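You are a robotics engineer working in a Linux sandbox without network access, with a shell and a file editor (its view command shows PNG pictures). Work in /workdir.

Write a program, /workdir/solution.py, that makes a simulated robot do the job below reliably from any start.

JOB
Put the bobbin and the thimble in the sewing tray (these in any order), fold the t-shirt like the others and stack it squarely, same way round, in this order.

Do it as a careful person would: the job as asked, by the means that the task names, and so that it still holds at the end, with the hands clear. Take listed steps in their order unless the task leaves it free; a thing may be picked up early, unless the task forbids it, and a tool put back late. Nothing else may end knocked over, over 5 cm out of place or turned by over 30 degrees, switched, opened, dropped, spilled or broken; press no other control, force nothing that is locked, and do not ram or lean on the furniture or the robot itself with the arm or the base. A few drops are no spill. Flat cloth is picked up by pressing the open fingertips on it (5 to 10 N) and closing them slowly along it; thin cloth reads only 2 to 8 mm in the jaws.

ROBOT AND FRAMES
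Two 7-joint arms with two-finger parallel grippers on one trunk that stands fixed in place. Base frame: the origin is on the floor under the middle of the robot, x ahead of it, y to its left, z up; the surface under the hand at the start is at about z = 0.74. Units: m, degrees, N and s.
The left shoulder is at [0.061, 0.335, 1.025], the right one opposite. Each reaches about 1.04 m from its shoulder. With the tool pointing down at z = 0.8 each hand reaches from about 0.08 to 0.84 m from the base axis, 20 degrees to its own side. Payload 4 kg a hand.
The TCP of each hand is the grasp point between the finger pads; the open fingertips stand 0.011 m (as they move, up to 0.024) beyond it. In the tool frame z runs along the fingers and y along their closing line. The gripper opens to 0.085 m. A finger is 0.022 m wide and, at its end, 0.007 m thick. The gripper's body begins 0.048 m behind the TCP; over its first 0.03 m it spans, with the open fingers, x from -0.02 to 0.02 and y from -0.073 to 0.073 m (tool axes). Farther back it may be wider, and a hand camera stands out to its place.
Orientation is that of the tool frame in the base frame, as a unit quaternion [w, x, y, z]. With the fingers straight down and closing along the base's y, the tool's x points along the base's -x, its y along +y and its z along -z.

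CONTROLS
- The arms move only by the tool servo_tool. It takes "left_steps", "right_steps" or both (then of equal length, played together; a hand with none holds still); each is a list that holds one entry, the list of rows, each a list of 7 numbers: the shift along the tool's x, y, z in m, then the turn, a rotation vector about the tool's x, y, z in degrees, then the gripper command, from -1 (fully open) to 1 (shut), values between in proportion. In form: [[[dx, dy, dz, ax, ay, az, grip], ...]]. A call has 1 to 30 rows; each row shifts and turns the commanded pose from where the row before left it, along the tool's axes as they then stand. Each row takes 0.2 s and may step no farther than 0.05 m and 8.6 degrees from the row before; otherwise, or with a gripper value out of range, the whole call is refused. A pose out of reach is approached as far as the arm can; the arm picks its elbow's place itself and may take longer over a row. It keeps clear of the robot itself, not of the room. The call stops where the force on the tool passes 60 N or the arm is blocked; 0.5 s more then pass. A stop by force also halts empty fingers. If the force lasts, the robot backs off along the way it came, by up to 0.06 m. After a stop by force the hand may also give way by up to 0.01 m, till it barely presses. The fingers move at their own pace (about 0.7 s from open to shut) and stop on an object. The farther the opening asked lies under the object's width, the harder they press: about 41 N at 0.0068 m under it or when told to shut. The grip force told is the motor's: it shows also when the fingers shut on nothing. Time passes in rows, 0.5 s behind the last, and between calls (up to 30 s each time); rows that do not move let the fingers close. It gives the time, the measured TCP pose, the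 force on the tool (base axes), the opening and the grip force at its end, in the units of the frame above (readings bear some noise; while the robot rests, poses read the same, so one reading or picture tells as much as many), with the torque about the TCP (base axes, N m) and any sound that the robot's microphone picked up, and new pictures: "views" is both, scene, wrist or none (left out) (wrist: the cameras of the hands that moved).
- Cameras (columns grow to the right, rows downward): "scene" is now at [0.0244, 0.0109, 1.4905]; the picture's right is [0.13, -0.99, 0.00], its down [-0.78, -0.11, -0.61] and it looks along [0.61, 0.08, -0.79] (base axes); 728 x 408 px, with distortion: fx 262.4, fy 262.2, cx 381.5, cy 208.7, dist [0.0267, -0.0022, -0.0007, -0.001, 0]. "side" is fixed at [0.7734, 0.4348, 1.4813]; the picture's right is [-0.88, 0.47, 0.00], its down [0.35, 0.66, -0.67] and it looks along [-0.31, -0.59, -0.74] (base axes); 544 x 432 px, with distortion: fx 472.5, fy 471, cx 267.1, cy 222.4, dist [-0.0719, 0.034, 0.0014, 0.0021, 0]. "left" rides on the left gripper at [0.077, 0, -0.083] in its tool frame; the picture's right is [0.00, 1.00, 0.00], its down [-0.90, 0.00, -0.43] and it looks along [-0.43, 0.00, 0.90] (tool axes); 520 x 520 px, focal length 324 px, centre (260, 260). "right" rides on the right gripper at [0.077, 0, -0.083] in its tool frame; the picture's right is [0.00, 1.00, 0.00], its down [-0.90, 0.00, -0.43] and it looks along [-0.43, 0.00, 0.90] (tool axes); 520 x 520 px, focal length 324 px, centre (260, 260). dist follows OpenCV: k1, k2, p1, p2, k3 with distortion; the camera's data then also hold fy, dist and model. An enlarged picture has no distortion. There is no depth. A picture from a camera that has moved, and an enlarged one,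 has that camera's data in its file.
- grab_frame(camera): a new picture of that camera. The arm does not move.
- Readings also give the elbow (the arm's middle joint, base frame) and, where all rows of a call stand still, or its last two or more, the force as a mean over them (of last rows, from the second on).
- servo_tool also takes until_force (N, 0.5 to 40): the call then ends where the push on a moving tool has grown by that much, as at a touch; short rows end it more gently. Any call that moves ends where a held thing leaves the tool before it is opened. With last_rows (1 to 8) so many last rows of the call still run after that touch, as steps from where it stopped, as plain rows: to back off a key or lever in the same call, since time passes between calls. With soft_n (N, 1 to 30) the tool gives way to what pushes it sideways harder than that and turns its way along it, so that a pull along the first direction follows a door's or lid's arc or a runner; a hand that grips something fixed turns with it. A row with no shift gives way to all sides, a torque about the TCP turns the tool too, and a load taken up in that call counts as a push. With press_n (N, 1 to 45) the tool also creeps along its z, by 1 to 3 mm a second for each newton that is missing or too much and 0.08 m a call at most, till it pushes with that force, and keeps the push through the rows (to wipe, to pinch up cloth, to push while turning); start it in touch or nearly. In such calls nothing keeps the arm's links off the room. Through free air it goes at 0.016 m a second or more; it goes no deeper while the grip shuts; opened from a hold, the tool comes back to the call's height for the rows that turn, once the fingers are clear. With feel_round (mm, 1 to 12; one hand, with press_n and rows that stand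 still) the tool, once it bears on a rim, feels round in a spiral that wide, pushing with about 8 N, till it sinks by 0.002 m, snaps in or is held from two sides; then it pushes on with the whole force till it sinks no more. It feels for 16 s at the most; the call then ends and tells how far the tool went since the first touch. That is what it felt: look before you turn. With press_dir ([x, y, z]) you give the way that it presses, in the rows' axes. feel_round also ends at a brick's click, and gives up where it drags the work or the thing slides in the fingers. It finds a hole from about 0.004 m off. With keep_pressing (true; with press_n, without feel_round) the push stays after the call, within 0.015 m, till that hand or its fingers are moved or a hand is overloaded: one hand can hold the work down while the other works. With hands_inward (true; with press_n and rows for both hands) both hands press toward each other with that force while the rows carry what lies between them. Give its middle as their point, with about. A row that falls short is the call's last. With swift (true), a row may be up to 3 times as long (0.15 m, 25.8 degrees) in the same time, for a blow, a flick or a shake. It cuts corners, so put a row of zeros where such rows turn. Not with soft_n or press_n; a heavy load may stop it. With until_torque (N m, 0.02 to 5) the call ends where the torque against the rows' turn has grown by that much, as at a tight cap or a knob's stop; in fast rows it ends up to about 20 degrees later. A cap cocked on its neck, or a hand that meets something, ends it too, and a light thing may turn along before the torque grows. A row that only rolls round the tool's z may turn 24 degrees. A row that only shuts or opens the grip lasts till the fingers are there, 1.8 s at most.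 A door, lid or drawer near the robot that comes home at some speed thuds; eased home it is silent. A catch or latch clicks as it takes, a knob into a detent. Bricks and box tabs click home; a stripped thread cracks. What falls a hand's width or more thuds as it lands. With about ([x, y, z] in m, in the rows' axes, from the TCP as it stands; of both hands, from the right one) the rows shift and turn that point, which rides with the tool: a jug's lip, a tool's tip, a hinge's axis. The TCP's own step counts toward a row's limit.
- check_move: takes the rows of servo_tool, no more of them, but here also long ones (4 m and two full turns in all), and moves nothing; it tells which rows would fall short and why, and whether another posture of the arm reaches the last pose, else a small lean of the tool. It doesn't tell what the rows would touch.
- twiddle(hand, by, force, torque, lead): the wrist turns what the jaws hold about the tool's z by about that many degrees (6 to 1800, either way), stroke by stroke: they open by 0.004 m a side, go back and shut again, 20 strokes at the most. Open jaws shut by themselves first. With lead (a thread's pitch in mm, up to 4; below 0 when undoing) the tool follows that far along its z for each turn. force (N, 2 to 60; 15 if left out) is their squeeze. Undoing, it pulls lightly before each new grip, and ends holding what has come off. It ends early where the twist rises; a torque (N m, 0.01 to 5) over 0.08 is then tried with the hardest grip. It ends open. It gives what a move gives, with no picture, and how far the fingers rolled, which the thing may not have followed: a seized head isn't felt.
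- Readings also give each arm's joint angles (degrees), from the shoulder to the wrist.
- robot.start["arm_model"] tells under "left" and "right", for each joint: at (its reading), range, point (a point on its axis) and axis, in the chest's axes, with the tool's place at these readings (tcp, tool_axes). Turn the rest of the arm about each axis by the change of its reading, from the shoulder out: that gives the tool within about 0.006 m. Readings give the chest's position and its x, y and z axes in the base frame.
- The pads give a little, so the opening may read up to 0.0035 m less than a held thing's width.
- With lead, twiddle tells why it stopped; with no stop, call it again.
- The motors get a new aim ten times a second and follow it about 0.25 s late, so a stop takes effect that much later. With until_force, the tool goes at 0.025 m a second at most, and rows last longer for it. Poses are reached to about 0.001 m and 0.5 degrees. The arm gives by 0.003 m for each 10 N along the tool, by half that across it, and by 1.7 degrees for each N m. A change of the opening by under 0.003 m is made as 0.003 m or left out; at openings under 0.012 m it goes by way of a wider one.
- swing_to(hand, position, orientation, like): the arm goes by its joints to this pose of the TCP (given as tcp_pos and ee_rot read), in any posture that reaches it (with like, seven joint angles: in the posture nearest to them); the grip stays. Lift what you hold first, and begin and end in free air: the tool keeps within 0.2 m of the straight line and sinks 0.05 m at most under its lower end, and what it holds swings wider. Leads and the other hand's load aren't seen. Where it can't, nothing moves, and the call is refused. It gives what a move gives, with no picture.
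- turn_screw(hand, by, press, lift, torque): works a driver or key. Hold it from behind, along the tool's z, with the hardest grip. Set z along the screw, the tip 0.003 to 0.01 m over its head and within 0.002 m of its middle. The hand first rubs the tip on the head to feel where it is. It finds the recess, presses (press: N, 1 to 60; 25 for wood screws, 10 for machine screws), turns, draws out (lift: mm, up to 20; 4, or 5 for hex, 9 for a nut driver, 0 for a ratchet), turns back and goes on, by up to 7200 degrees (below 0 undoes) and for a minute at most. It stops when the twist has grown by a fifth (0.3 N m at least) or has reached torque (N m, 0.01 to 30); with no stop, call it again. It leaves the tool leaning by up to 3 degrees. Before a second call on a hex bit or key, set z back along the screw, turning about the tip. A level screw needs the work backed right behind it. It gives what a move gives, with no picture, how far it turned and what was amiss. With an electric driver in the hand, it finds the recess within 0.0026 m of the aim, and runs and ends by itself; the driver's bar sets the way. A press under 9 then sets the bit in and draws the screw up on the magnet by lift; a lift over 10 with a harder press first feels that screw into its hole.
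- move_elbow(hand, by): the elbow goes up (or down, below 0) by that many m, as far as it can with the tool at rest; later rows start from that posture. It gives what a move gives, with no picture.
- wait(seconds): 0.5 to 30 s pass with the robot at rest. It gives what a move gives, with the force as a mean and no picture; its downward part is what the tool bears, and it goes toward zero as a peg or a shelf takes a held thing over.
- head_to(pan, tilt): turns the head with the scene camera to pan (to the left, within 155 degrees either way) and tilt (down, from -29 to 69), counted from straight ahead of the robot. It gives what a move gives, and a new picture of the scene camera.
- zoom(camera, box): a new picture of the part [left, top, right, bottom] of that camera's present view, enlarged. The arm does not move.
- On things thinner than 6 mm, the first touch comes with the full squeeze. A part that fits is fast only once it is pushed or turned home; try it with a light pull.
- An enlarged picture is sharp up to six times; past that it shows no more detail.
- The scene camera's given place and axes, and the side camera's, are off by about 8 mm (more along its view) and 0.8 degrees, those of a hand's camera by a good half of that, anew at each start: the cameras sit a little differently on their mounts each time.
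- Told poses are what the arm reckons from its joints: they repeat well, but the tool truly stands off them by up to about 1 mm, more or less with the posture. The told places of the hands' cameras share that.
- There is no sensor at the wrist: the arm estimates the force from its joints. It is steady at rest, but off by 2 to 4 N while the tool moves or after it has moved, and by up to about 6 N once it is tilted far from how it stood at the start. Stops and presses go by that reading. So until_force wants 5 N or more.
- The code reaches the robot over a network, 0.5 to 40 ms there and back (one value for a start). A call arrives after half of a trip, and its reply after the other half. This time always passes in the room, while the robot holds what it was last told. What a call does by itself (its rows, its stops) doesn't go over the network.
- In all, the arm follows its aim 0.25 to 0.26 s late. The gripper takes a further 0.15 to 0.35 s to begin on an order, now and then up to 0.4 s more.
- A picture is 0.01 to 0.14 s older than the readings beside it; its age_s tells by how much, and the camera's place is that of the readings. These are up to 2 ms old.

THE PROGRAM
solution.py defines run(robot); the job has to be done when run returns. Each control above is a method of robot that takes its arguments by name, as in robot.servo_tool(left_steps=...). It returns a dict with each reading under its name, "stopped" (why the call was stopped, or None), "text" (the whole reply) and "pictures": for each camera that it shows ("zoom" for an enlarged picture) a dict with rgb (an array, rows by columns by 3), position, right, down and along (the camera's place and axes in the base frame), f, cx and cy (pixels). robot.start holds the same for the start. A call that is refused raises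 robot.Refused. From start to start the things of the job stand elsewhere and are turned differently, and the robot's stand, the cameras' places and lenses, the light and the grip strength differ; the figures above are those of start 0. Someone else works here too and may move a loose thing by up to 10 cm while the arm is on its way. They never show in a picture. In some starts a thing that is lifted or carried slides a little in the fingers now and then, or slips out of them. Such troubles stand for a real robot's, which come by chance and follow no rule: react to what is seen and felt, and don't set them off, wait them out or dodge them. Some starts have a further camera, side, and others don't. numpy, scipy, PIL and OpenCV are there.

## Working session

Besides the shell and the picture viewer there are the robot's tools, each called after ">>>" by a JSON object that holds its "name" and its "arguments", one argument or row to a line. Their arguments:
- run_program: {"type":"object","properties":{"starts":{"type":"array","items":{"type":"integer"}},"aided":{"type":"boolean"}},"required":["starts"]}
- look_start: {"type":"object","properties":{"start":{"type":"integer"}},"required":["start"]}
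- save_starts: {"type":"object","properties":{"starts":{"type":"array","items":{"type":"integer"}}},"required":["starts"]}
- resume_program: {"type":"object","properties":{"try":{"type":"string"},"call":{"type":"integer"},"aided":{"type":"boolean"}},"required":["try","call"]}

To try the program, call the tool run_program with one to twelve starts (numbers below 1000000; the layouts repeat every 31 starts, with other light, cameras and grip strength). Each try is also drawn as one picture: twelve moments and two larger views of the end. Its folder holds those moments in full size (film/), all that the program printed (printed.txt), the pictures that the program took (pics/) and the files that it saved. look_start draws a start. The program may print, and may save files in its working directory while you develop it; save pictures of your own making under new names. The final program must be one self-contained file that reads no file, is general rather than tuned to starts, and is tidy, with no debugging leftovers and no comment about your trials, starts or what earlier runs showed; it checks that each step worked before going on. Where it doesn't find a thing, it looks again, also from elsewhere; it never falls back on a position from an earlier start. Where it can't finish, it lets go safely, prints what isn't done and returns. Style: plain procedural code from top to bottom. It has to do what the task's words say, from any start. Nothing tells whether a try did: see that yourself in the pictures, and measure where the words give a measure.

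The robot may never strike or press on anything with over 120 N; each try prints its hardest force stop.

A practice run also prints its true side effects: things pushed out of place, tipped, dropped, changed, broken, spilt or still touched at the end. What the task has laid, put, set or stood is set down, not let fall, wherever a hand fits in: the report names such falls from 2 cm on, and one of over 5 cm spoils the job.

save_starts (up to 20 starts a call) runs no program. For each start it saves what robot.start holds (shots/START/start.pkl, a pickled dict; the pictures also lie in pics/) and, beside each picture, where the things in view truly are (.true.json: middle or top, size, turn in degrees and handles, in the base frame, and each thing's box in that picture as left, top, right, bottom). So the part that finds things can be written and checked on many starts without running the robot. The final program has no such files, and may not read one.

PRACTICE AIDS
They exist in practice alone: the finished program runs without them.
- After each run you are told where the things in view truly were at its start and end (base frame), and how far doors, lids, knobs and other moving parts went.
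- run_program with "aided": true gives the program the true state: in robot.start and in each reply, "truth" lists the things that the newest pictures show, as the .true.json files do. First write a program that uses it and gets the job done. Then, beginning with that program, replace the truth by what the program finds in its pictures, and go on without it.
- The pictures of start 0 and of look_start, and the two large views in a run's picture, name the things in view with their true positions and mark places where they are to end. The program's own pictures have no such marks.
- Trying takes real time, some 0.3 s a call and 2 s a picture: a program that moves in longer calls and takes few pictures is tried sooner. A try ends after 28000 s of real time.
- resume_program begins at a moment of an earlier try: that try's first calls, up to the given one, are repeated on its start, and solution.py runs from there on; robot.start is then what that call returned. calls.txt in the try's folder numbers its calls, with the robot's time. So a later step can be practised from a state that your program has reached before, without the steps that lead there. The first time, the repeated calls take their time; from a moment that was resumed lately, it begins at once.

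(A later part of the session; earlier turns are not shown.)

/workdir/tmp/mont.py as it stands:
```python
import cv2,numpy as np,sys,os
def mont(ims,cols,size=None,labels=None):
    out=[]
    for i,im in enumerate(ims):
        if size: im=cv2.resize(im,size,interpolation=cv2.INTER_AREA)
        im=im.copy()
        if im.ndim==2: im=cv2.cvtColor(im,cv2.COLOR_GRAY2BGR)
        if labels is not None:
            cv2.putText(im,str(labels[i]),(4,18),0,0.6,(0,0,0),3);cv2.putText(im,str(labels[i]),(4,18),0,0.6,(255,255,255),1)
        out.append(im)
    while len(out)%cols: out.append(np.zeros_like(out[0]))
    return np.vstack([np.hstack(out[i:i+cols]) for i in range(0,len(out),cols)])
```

>>> {"name": "run_program", "arguments": {
  "starts": [992,993,994,995,996,997]
}}

```text
start 992: the program ran to its end; ended at 419 s after 175 calls; force stops 0; side effects: none; picture: runs/089_start992/film.png
truly, at the start (base frame, m): bobbin middle [0.543, -0.034, 0.759], turned -164.0 degrees; tee tray top [0.632, 0.14, 0.744], turned 0.0 degrees; thimble middle [0.504, 0.032, 0.751], turned 64.0 degrees; baby t-shirt middle [0.728, -0.117, 0.763], its own corners (two of the hem, then the upper outer ends) [[0.775, -0.174, 0.775], [0.625, -0.151, 0.742], [0.73, -0.02, 0.741], [0.797, -0.16, 0.767]], the middle of its top edge [0.786, -0.173, 0.742], 25% lying open; reel divider middle [0.517, 0.29, 0.771], turned 0.0 degrees; end cheek middle [0.555, 0.275, 0.771], turned 0.0 degrees; reel divider middle [0.593, 0.29, 0.771], turned 0.0 degrees; reel divider middle [0.631, 0.29, 0.771], turned 0.0 degrees; folded baby t-shirt middle [0.737, -0.322, 0.77], turned -83.0 degrees; upright holder middle [0.612, 0.29, 0.747], turned 0.0 degrees; sewing tray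 middle [0.632, 0.14, 0.754], turned 0.0 degrees; folded baby t-shirt middle [0.747, -0.314, 0.75], turned -86.0 degrees; end cheek middle [0.669, 0.275, 0.771], turned 0.0 degrees; guide bar middle [0.486, 0.475, 0.764], turned -180.0 degrees; reel divider middle [0.707, 0.29, 0.771], turned 0.0 degrees; rod knob middle [0.518, 0.475, 0.759], turned -180.0 degrees
truly, at the end (base frame, m): bobbin middle [0.604, 0.141, 0.763], turned -120.0 degrees; tee tray top [0.632, 0.14, 0.744], turned 0.0 degrees; thimble middle [0.66, 0.14, 0.755], turned 95.0 degrees; baby t-shirt middle [0.72, -0.32, 0.793], its own corners (two of the hem, then the upper outer ends) [[0.78, -0.278, 0.782], [0.81, -0.362, 0.784], [0.706, -0.302, 0.803], [0.711, -0.333, 0.791]], the middle of its top edge [0.808, -0.324, 0.784], 29% lying open; guide bar middle [0.486, 0.475, 0.764], turned -180.0 degrees; rod knob middle [0.518, 0.475, 0.759], turned -180.0 degrees; rod holder middle [0.517, 0.475, 0.752], turned -90.0 degrees; reel rod middle [0.55, 0.478, 0.764], turned -180.0 degrees; reel divider middle [0.517, 0.29, 0.771], turned 0.0 degrees; end cheek middle [0.555, 0.275, 0.771], turned 0.0 degrees; reel divider middle [0.593, 0.29, 0.771], turned 0.0 degrees; reel divider middle [0.631, 0.29, 0.771], turned 0.0 degrees; upright holder middle [0.612, 0.29, 0.747], turned 0.0 degrees; dispenser board middle [0.681, 0.475, 0.75], turned -90.0 degrees; end cheek middle [0.669, 0.275, 0.771], turned 0.0 degrees; folded baby t-shirt middle [0.737, -0.322, 0.77], turned -83.0 degrees

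start 993: the program ran to its end; ended at 513 s after 198 calls; force stops 0; side effects: none; picture: runs/089_start993/film.png
truly, at the start (base frame, m): bobbin middle [0.41, -0.063, 0.759], turned 29.0 degrees; tee tray top [0.532, 0.14, 0.744], turned 0.0 degrees; thimble middle [0.453, -0.006, 0.751], turned -49.0 degrees; baby t-shirt middle [0.579, -0.047, 0.763], its own corners (two of the hem, then the upper outer ends) [[0.636, -0.095, 0.775], [0.484, -0.1, 0.742], [0.563, 0.049, 0.741], [0.655, -0.077, 0.767]], the middle of its top edge [0.647, -0.091, 0.742], 25% lying open; folded baby t-shirt middle [0.507, -0.346, 0.77], turned -66.0 degrees; folded baby t-shirt middle [0.513, -0.334, 0.75], turned -69.0 degrees; sewing tray middle [0.532, 0.14, 0.754], turned 0.0 degrees; reel divider middle [0.531, 0.29, 0.771], turned 0.0 degrees; end cheek middle [0.569, 0.275, 0.771], turned 0.0 degrees; reel divider middle [0.493, 0.29, 0.771], turned 0.0 degrees; end cheek middle [0.455, 0.275, 0.771], turned 0.0 degrees; reel divider middle [0.607, 0.29, 0.771], turned 0.0 degrees; upright holder middle [0.512, 0.29, 0.747], turned 0.0 degrees; reel divider middle [0.417, 0.29, 0.771], turned 0.0 degrees; dispenser board middle [0.581, 0.475, 0.75], turned -90.0 degrees; rod knob middle [0.417, 0.475, 0.759], turned -180.0 degrees
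truly, at the end (base frame, m): bobbin middle [0.506, 0.14, 0.763], turned 88.0 degrees; tee tray top [0.532, 0.14, 0.744], turned 0.0 degrees; thimble middle [0.558, 0.139, 0.755], turned -4.0 degrees; baby t-shirt middle [0.501, -0.349, 0.793], its own corners (two of the hem, then the upper outer ends) [[0.565, -0.262, 0.785], [0.612, -0.377, 0.781], [0.493, -0.345, 0.797], [0.508, -0.369, 0.791]], the middle of its top edge [0.575, -0.316, 0.784], 28% lying open; guide bar middle [0.385, 0.475, 0.764], turned -180.0 degrees; rod knob middle [0.417, 0.475, 0.759], turned -180.0 degrees; reel rod middle [0.449, 0.478, 0.764], turned -180.0 degrees; folded baby t-shirt middle [0.508, -0.346, 0.77], turned -66.0 degrees; rod holder middle [0.417, 0.475, 0.752], turned -90.0 degrees; folded baby t-shirt middle [0.513, -0.334, 0.75], turned -69.0 degrees; reel divider middle [0.417, 0.29, 0.771], turned 0.0 degrees; end cheek middle [0.455, 0.275, 0.771], turned 0.0 degrees; reel divider middle [0.493, 0.29, 0.771], turned 0.0 degrees; reel divider middle [0.531, 0.29, 0.771], turned 0.0 degrees; dispenser board middle [0.581, 0.475, 0.75], turned -90.0 degrees; upright holder middle [0.512, 0.29, 0.747], turned 0.0 degrees

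start 994: the program ran to its end; ended at 496 s after 186 calls; force stops 0; side effects: none; picture: runs/089_start994/film.png
truly, at the start (base frame, m): bobbin middle [0.351, -0.08, 0.759], turned 168.0 degrees; tee tray top [0.432, 0.14, 0.744], turned 0.0 degrees; thimble middle [0.369, -0.288, 0.751], turned 134.0 degrees; baby t-shirt middle [0.55, -0.131, 0.763], its own corners (two of the hem, then the upper outer ends) [[0.603, -0.183, 0.775], [0.451, -0.176, 0.742], [0.541, -0.034, 0.741], [0.623, -0.166, 0.767]], the middle of its top edge [0.614, -0.18, 0.742], 25% lying open; folded baby t-shirt middle [0.496, -0.36, 0.77], turned -86.0 degrees; folded baby t-shirt middle [0.506, -0.354, 0.75], turned -88.0 degrees; sewing tray middle [0.432, 0.14, 0.754], turned 0.0 degrees; end cheek middle [0.469, 0.275, 0.771], turned 0.0 degrees; reel divider middle [0.431, 0.29, 0.771], turned 0.0 degrees; reel divider middle [0.393, 0.29, 0.771], turned 0.0 degrees; reel divider middle [0.507, 0.29, 0.771], turned 0.0 degrees; end cheek middle [0.355, 0.275, 0.771], turned 0.0 degrees; upright holder middle [0.412, 0.29, 0.747], turned 0.0 degrees; reel divider middle [0.317, 0.29, 0.771], turned 0.0 degrees
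truly, at the end (base frame, m): bobbin middle [0.406, 0.142, 0.763], turned -147.0 degrees; tee tray top [0.432, 0.14, 0.744], turned 0.0 degrees; thimble middle [0.458, 0.142, 0.755], turned 118.0 degrees; baby t-shirt middle [0.478, -0.37, 0.793], its own corners (two of the hem, then the upper outer ends) [[0.536, -0.324, 0.784], [0.557, -0.41, 0.789], [0.489, -0.357, 0.799], [0.475, -0.38, 0.789]], the middle of its top edge [0.573, -0.366, 0.782], 30% lying open; reel rod middle [0.349, 0.478, 0.764], turned -180.0 degrees; folded baby t-shirt middle [0.497, -0.36, 0.77], turned -86.0 degrees; rod knob middle [0.317, 0.475, 0.759], turned -180.0 degrees; guide bar middle [0.285, 0.475, 0.764], turned -180.0 degrees; rod holder middle [0.317, 0.475, 0.752], turned -90.0 degrees; folded baby t-shirt middle [0.506, -0.354, 0.75], turned -88.0 degrees; dispenser board middle [0.481, 0.475, 0.75], turned -90.0 degrees; reel divider middle [0.393, 0.29, 0.771], turned 0.0 degrees; reel divider middle [0.431, 0.29, 0.771], turned 0.0 degrees; end cheek middle [0.355, 0.275, 0.771], turned 0.0 degrees; reel divider middle [0.317, 0.29, 0.771], turned 0.0 degrees; end cheek middle [0.469, 0.275, 0.771], turned 0.0 degrees

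start 995: the program ran to its end; ended at 487 s after 168 calls; force stops 0; side effects: none; picture: runs/089_start995/film.png
truly, at the start (base frame, m): bobbin middle [0.308, 0.007, 0.759], turned -77.0 degrees; tee tray top [0.432, 0.14, 0.744], turned 0.0 degrees; thimble middle [0.286, -0.13, 0.751], turned 156.0 degrees; baby t-shirt middle [0.488, -0.17, 0.763], its own corners (two of the hem, then the upper outer ends) [[0.542, -0.22, 0.775], [0.39, -0.217, 0.742], [0.477, -0.073, 0.741], [0.562, -0.204, 0.767]], the middle of its top edge [0.553, -0.218, 0.742], 25% lying open; folded baby t-shirt middle [0.492, -0.349, 0.77], turned -93.0 degrees; folded baby t-shirt middle [0.5, -0.349, 0.75], turned -96.0 degrees; sewing tray middle [0.432, 0.14, 0.754], turned 0.0 degrees; end cheek middle [0.469, 0.275, 0.771], turned 0.0 degrees; reel divider middle [0.431, 0.29, 0.771], turned 0.0 degrees; reel divider middle [0.393, 0.29, 0.771], turned 0.0 degrees; reel divider middle [0.507, 0.29, 0.771], turned 0.0 degrees; end cheek middle [0.355, 0.275, 0.771], turned 0.0 degrees; upright holder middle [0.412, 0.29, 0.747], turned 0.0 degrees; reel divider middle [0.317, 0.29, 0.771], turned 0.0 degrees
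truly, at the end (base frame, m): bobbin middle [0.407, 0.139, 0.763], turned -32.0 degrees; tee tray top [0.432, 0.14, 0.744], turned 0.0 degrees; thimble middle [0.46, 0.139, 0.755], turned -144.0 degrees; baby t-shirt middle [0.577, -0.31, 0.789], its own corners (two of the hem, then the upper outer ends) [[0.566, -0.274, 0.773], [0.546, -0.333, 0.781], [0.578, -0.3, 0.791], [0.564, -0.331, 0.792]], the middle of its top edge [0.61, -0.331, 0.742], 19% lying open; reel rod middle [0.349, 0.478, 0.764], turned -180.0 degrees; folded baby t-shirt middle [0.492, -0.349, 0.77], turned -93.0 degrees; rod knob middle [0.317, 0.475, 0.759], turned -180.0 degrees; guide bar middle [0.285, 0.475, 0.764], turned -180.0 degrees; rod holder middle [0.317, 0.475, 0.752], turned -90.0 degrees; folded baby t-shirt middle [0.5, -0.349, 0.75], turned -96.0 degrees; dispenser board middle [0.481, 0.475, 0.75], turned -90.0 degrees; reel divider middle [0.393, 0.29, 0.771], turned 0.0 degrees; reel divider middle [0.431, 0.29, 0.771], turned 0.0 degrees; end cheek middle [0.355, 0.275, 0.771], turned 0.0 degrees; reel divider middle [0.317, 0.29, 0.771], turned 0.0 degrees; end cheek middle [0.469, 0.275, 0.771], turned 0.0 degrees
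Stopped, as the folded shirt was lost on its way to the pile. Not done: stack it squarely.

start 996: the program ran to its end; ended at 448 s after 179 calls; force stops 0; side effects: none; picture: runs/089_start996/film.png
truly, at the start (base frame, m): bobbin middle [0.612, -0.089, 0.759], turned -114.0 degrees; tee tray top [0.632, 0.09, 0.744], turned 0.0 degrees; thimble middle [0.523, 0.012, 0.751], turned -98.0 degrees; baby t-shirt middle [0.703, -0.172, 0.763], its own corners (two of the hem, then the upper outer ends) [[0.744, -0.234, 0.775], [0.597, -0.196, 0.742], [0.714, -0.076, 0.741], [0.767, -0.222, 0.767]], the middle of its top edge [0.755, -0.234, 0.742], 25% lying open; folded baby t-shirt middle [0.609, -0.388, 0.77], turned -112.0 degrees; reel divider middle [0.517, 0.24, 0.771], turned 0.0 degrees; end cheek middle [0.555, 0.225, 0.771], turned 0.0 degrees; folded baby t-shirt middle [0.617, -0.392, 0.75], turned -114.0 degrees; reel divider middle [0.593, 0.24, 0.771], turned 0.0 degrees; reel divider middle [0.631, 0.24, 0.771], turned 0.0 degrees; upright holder middle [0.612, 0.24, 0.747], turned 0.0 degrees; sewing tray middle [0.632, 0.09, 0.754], turned 0.0 degrees; end cheek middle [0.669, 0.225, 0.771], turned 0.0 degrees; guide bar middle [0.486, 0.425, 0.764], turned -180.0 degrees; reel divider middle [0.707, 0.24, 0.771], turned 0.0 degrees; rod knob middle [0.517, 0.425, 0.759], turned -180.0 degrees
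truly, at the end (base frame, m): bobbin middle [0.604, 0.093, 0.763], turned -144.0 degrees; tee tray top [0.632, 0.09, 0.744], turned 0.0 degrees; thimble middle [0.659, 0.091, 0.755], turned -69.0 degrees; baby t-shirt middle [0.606, -0.383, 0.794], its own corners (two of the hem, then the upper outer ends) [[0.669, -0.392, 0.782], [0.656, -0.443, 0.791], [0.602, -0.373, 0.804], [0.607, -0.414, 0.79]], the middle of its top edge [0.683, -0.418, 0.782], 28% lying open; guide bar middle [0.486, 0.425, 0.764], turned -180.0 degrees; rod knob middle [0.517, 0.425, 0.759], turned -180.0 degrees; reel rod middle [0.55, 0.428, 0.764], turned -180.0 degrees; rod holder middle [0.517, 0.425, 0.752], turned -90.0 degrees; folded baby t-shirt middle [0.609, -0.388, 0.77], turned -112.0 degrees; reel divider middle [0.517, 0.24, 0.771], turned 0.0 degrees; folded baby t-shirt middle [0.617, -0.392, 0.75], turned -114.0 degrees; end cheek middle [0.555, 0.225, 0.771], turned 0.0 degrees; reel divider middle [0.593, 0.24, 0.771], turned 0.0 degrees; dispenser board middle [0.681, 0.425, 0.75], turned -90.0 degrees; reel divider middle [0.631, 0.24, 0.771], turned 0.0 degrees; upright holder middle [0.612, 0.24, 0.747], turned 0.0 degrees

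start 997: the program ran to its end; ended at 467 s after 189 calls; force stops 0; side effects: none; picture: runs/089_start997/film.png
truly, at the start (base frame, m): bobbin middle [0.388, -0.159, 0.759], turned -26.0 degrees; tee tray top [0.482, 0.09, 0.744], turned 0.0 degrees; thimble middle [0.386, -0.308, 0.751], turned -72.0 degrees; baby t-shirt middle [0.574, -0.179, 0.763], its own corners (two of the hem, then the upper outer ends) [[0.645, -0.2, 0.775], [0.508, -0.265, 0.742], [0.521, -0.097, 0.741], [0.656, -0.176, 0.767]], the middle of its top edge [0.654, -0.192, 0.742], 25% lying open; sewing tray middle [0.482, 0.09, 0.754], turned 0.0 degrees; folded baby t-shirt middle [0.601, -0.376, 0.77], turned -87.0 degrees; reel divider middle [0.443, 0.24, 0.771], turned 0.0 degrees; end cheek middle [0.405, 0.225, 0.771], turned 0.0 degrees; reel divider middle [0.481, 0.24, 0.771], turned 0.0 degrees; end cheek middle [0.519, 0.225, 0.771], turned 0.0 degrees; reel divider middle [0.367, 0.24, 0.771], turned 0.0 degrees; reel divider middle [0.557, 0.24, 0.771], turned 0.0 degrees; upright holder middle [0.462, 0.24, 0.747], turned 0.0 degrees; folded baby t-shirt middle [0.611, -0.371, 0.75], turned -89.0 degrees
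truly, at the end (base frame, m): bobbin middle [0.456, 0.089, 0.763], turned -57.0 degrees; tee tray top [0.482, 0.09, 0.744], turned 0.0 degrees; thimble middle [0.509, 0.089, 0.755], turned -73.0 degrees; baby t-shirt middle [0.586, -0.381, 0.793], its own corners (two of the hem, then the upper outer ends) [[0.654, -0.365, 0.787], [0.661, -0.413, 0.794], [0.574, -0.375, 0.802], [0.596, -0.4, 0.792]], the middle of its top edge [0.674, -0.383, 0.782], 28% lying open; reel rod middle [0.4, 0.428, 0.764], turned -180.0 degrees; guide bar middle [0.336, 0.425, 0.764], turned -180.0 degrees; rod knob middle [0.368, 0.425, 0.759], turned -180.0 degrees; rod holder middle [0.367, 0.425, 0.752], turned -90.0 degrees; dispenser board middle [0.531, 0.425, 0.75], turned -90.0 degrees; reel divider middle [0.367, 0.24, 0.771], turned 0.0 degrees; reel divider middle [0.443, 0.24, 0.771], turned 0.0 degrees; end cheek middle [0.405, 0.225, 0.771], turned 0.0 degrees; reel divider middle [0.481, 0.24, 0.771], turned 0.0 degrees; folded baby t-shirt middle [0.602, -0.376, 0.77], turned -87.0 degrees; upright holder middle [0.462, 0.24, 0.747], turned 0.0 degrees; end cheek middle [0.519, 0.225, 0.771], turned 0.0 degrees
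```

```bash
cd /workdir; timeout 40 python3 tmp/meas.py 089 992,993,994,996,997 330 3; tail -12 runs/089_start995/calls.txt | awk '{printf "%s %s %s| ",$1,$2,$4}'; cmp solution.py tmp/sol_089.py && echo same
```

```text
992 pile [164. 158.] beyond left,right,fold,collar mm [14.  2. 13. 10.] turn -3 size [168. 161.]
993 pile [165. 159.] beyond left,right,fold,collar mm [ 3.  6.  6. 16.] turn 1 size [172. 164.]
994 pile [164. 158.] beyond left,right,fold,collar mm [-3. 19. 18. 14.] turn 1 size [178. 166.]
996 pile [163. 157.] beyond left,right,fold,collar mm [ 6. -0.  1. 18.] turn -3 size [166. 156.]
997 pile [164. 158.] beyond left,right,fold,collar mm [ 1.  8. 16. 14.] turn -5 size [175. 157.]
154 467.5 servo_tool| 155 469.0 servo_tool| 156 470.6 swing_to| 157 471.3 servo_tool| 158 472.9 servo_tool| 159 474.0 swing_to| 160 475.7 swing_to| 161 476.4 servo_tool| 162 477.4 servo_tool| 163 478.5 swing_to| 164 481.9 swing_to| 165 487.0 swing_to| same
```

View /workdir/tmp/a.png

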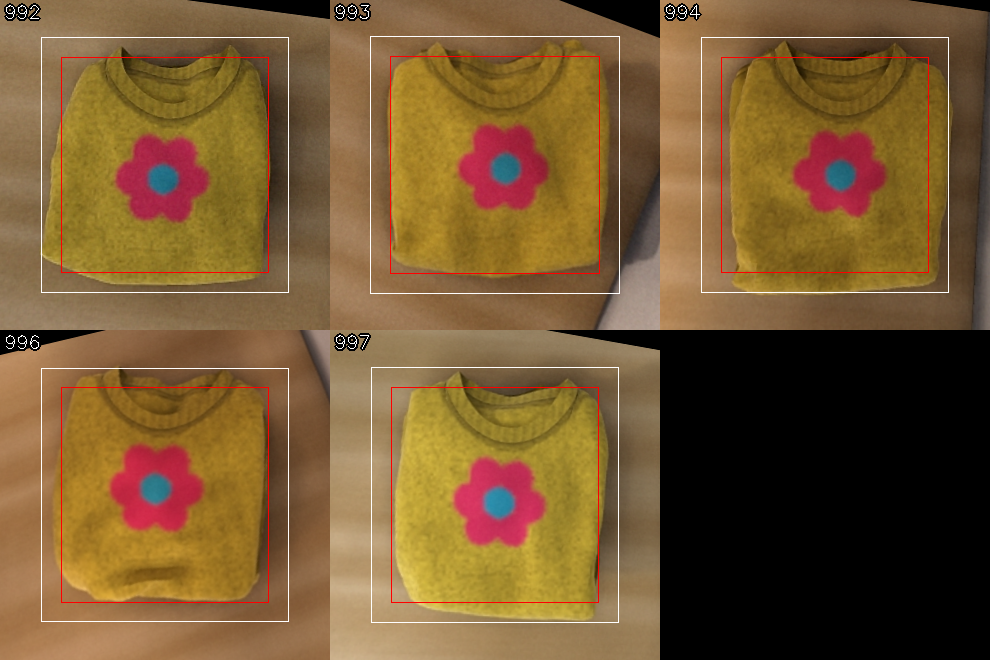

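View /workdir/runs/089_start995/film.png

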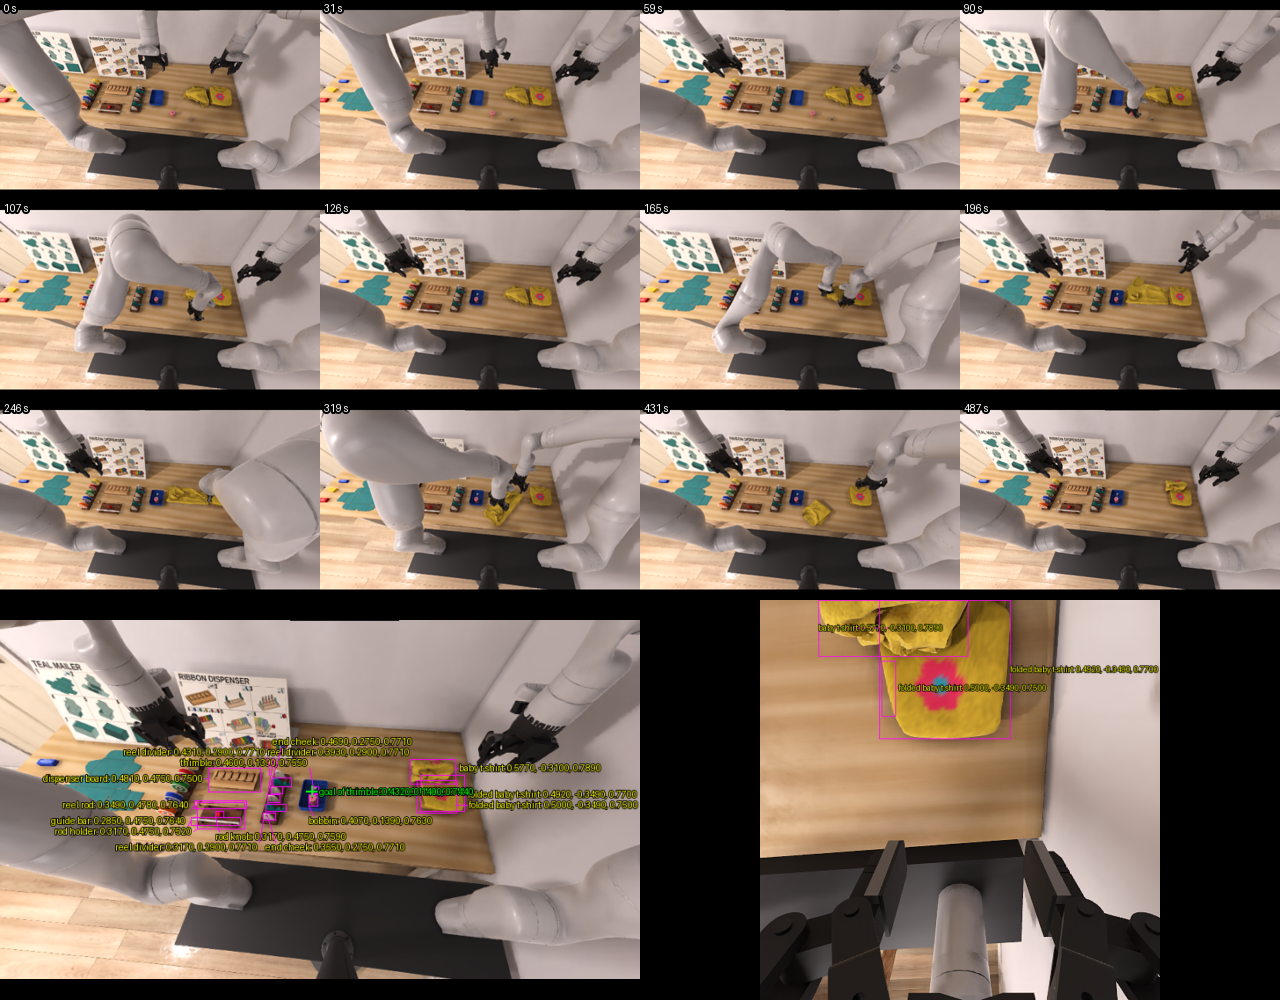

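```bash
cd /workdir; tail -30 runs/089_start995/calls.txt | cut -c1-120 | head -22; cmp solution.py runs/089_start997/solution.py && echo "solution.py is the version last run"
```

```text
136 412.3 s swing_to
137 413.6 s servo_tool
138 423.1 s swing_to
139 423.8 s servo_tool
140 430.9 s swing_to
141 431.6 s servo_tool
142 434.3 s swing_to
143 435.1 s servo_tool
144 439.7 s swing_to
145 441.5 s servo_tool
146 443.2 s servo_tool
147 444.3 s servo_tool
148 445.6 s servo_tool
149 452.6 s servo_tool
150 454.4 s servo_tool
151 463.1 s servo_tool
152 464.3 s servo_tool
153 466.4 s servo_tool
154 467.5 s servo_tool
155 469.0 s servo_tool
156 470.6 s swing_to
157 471.3 s servo_tool
solution.py is the version last run
```

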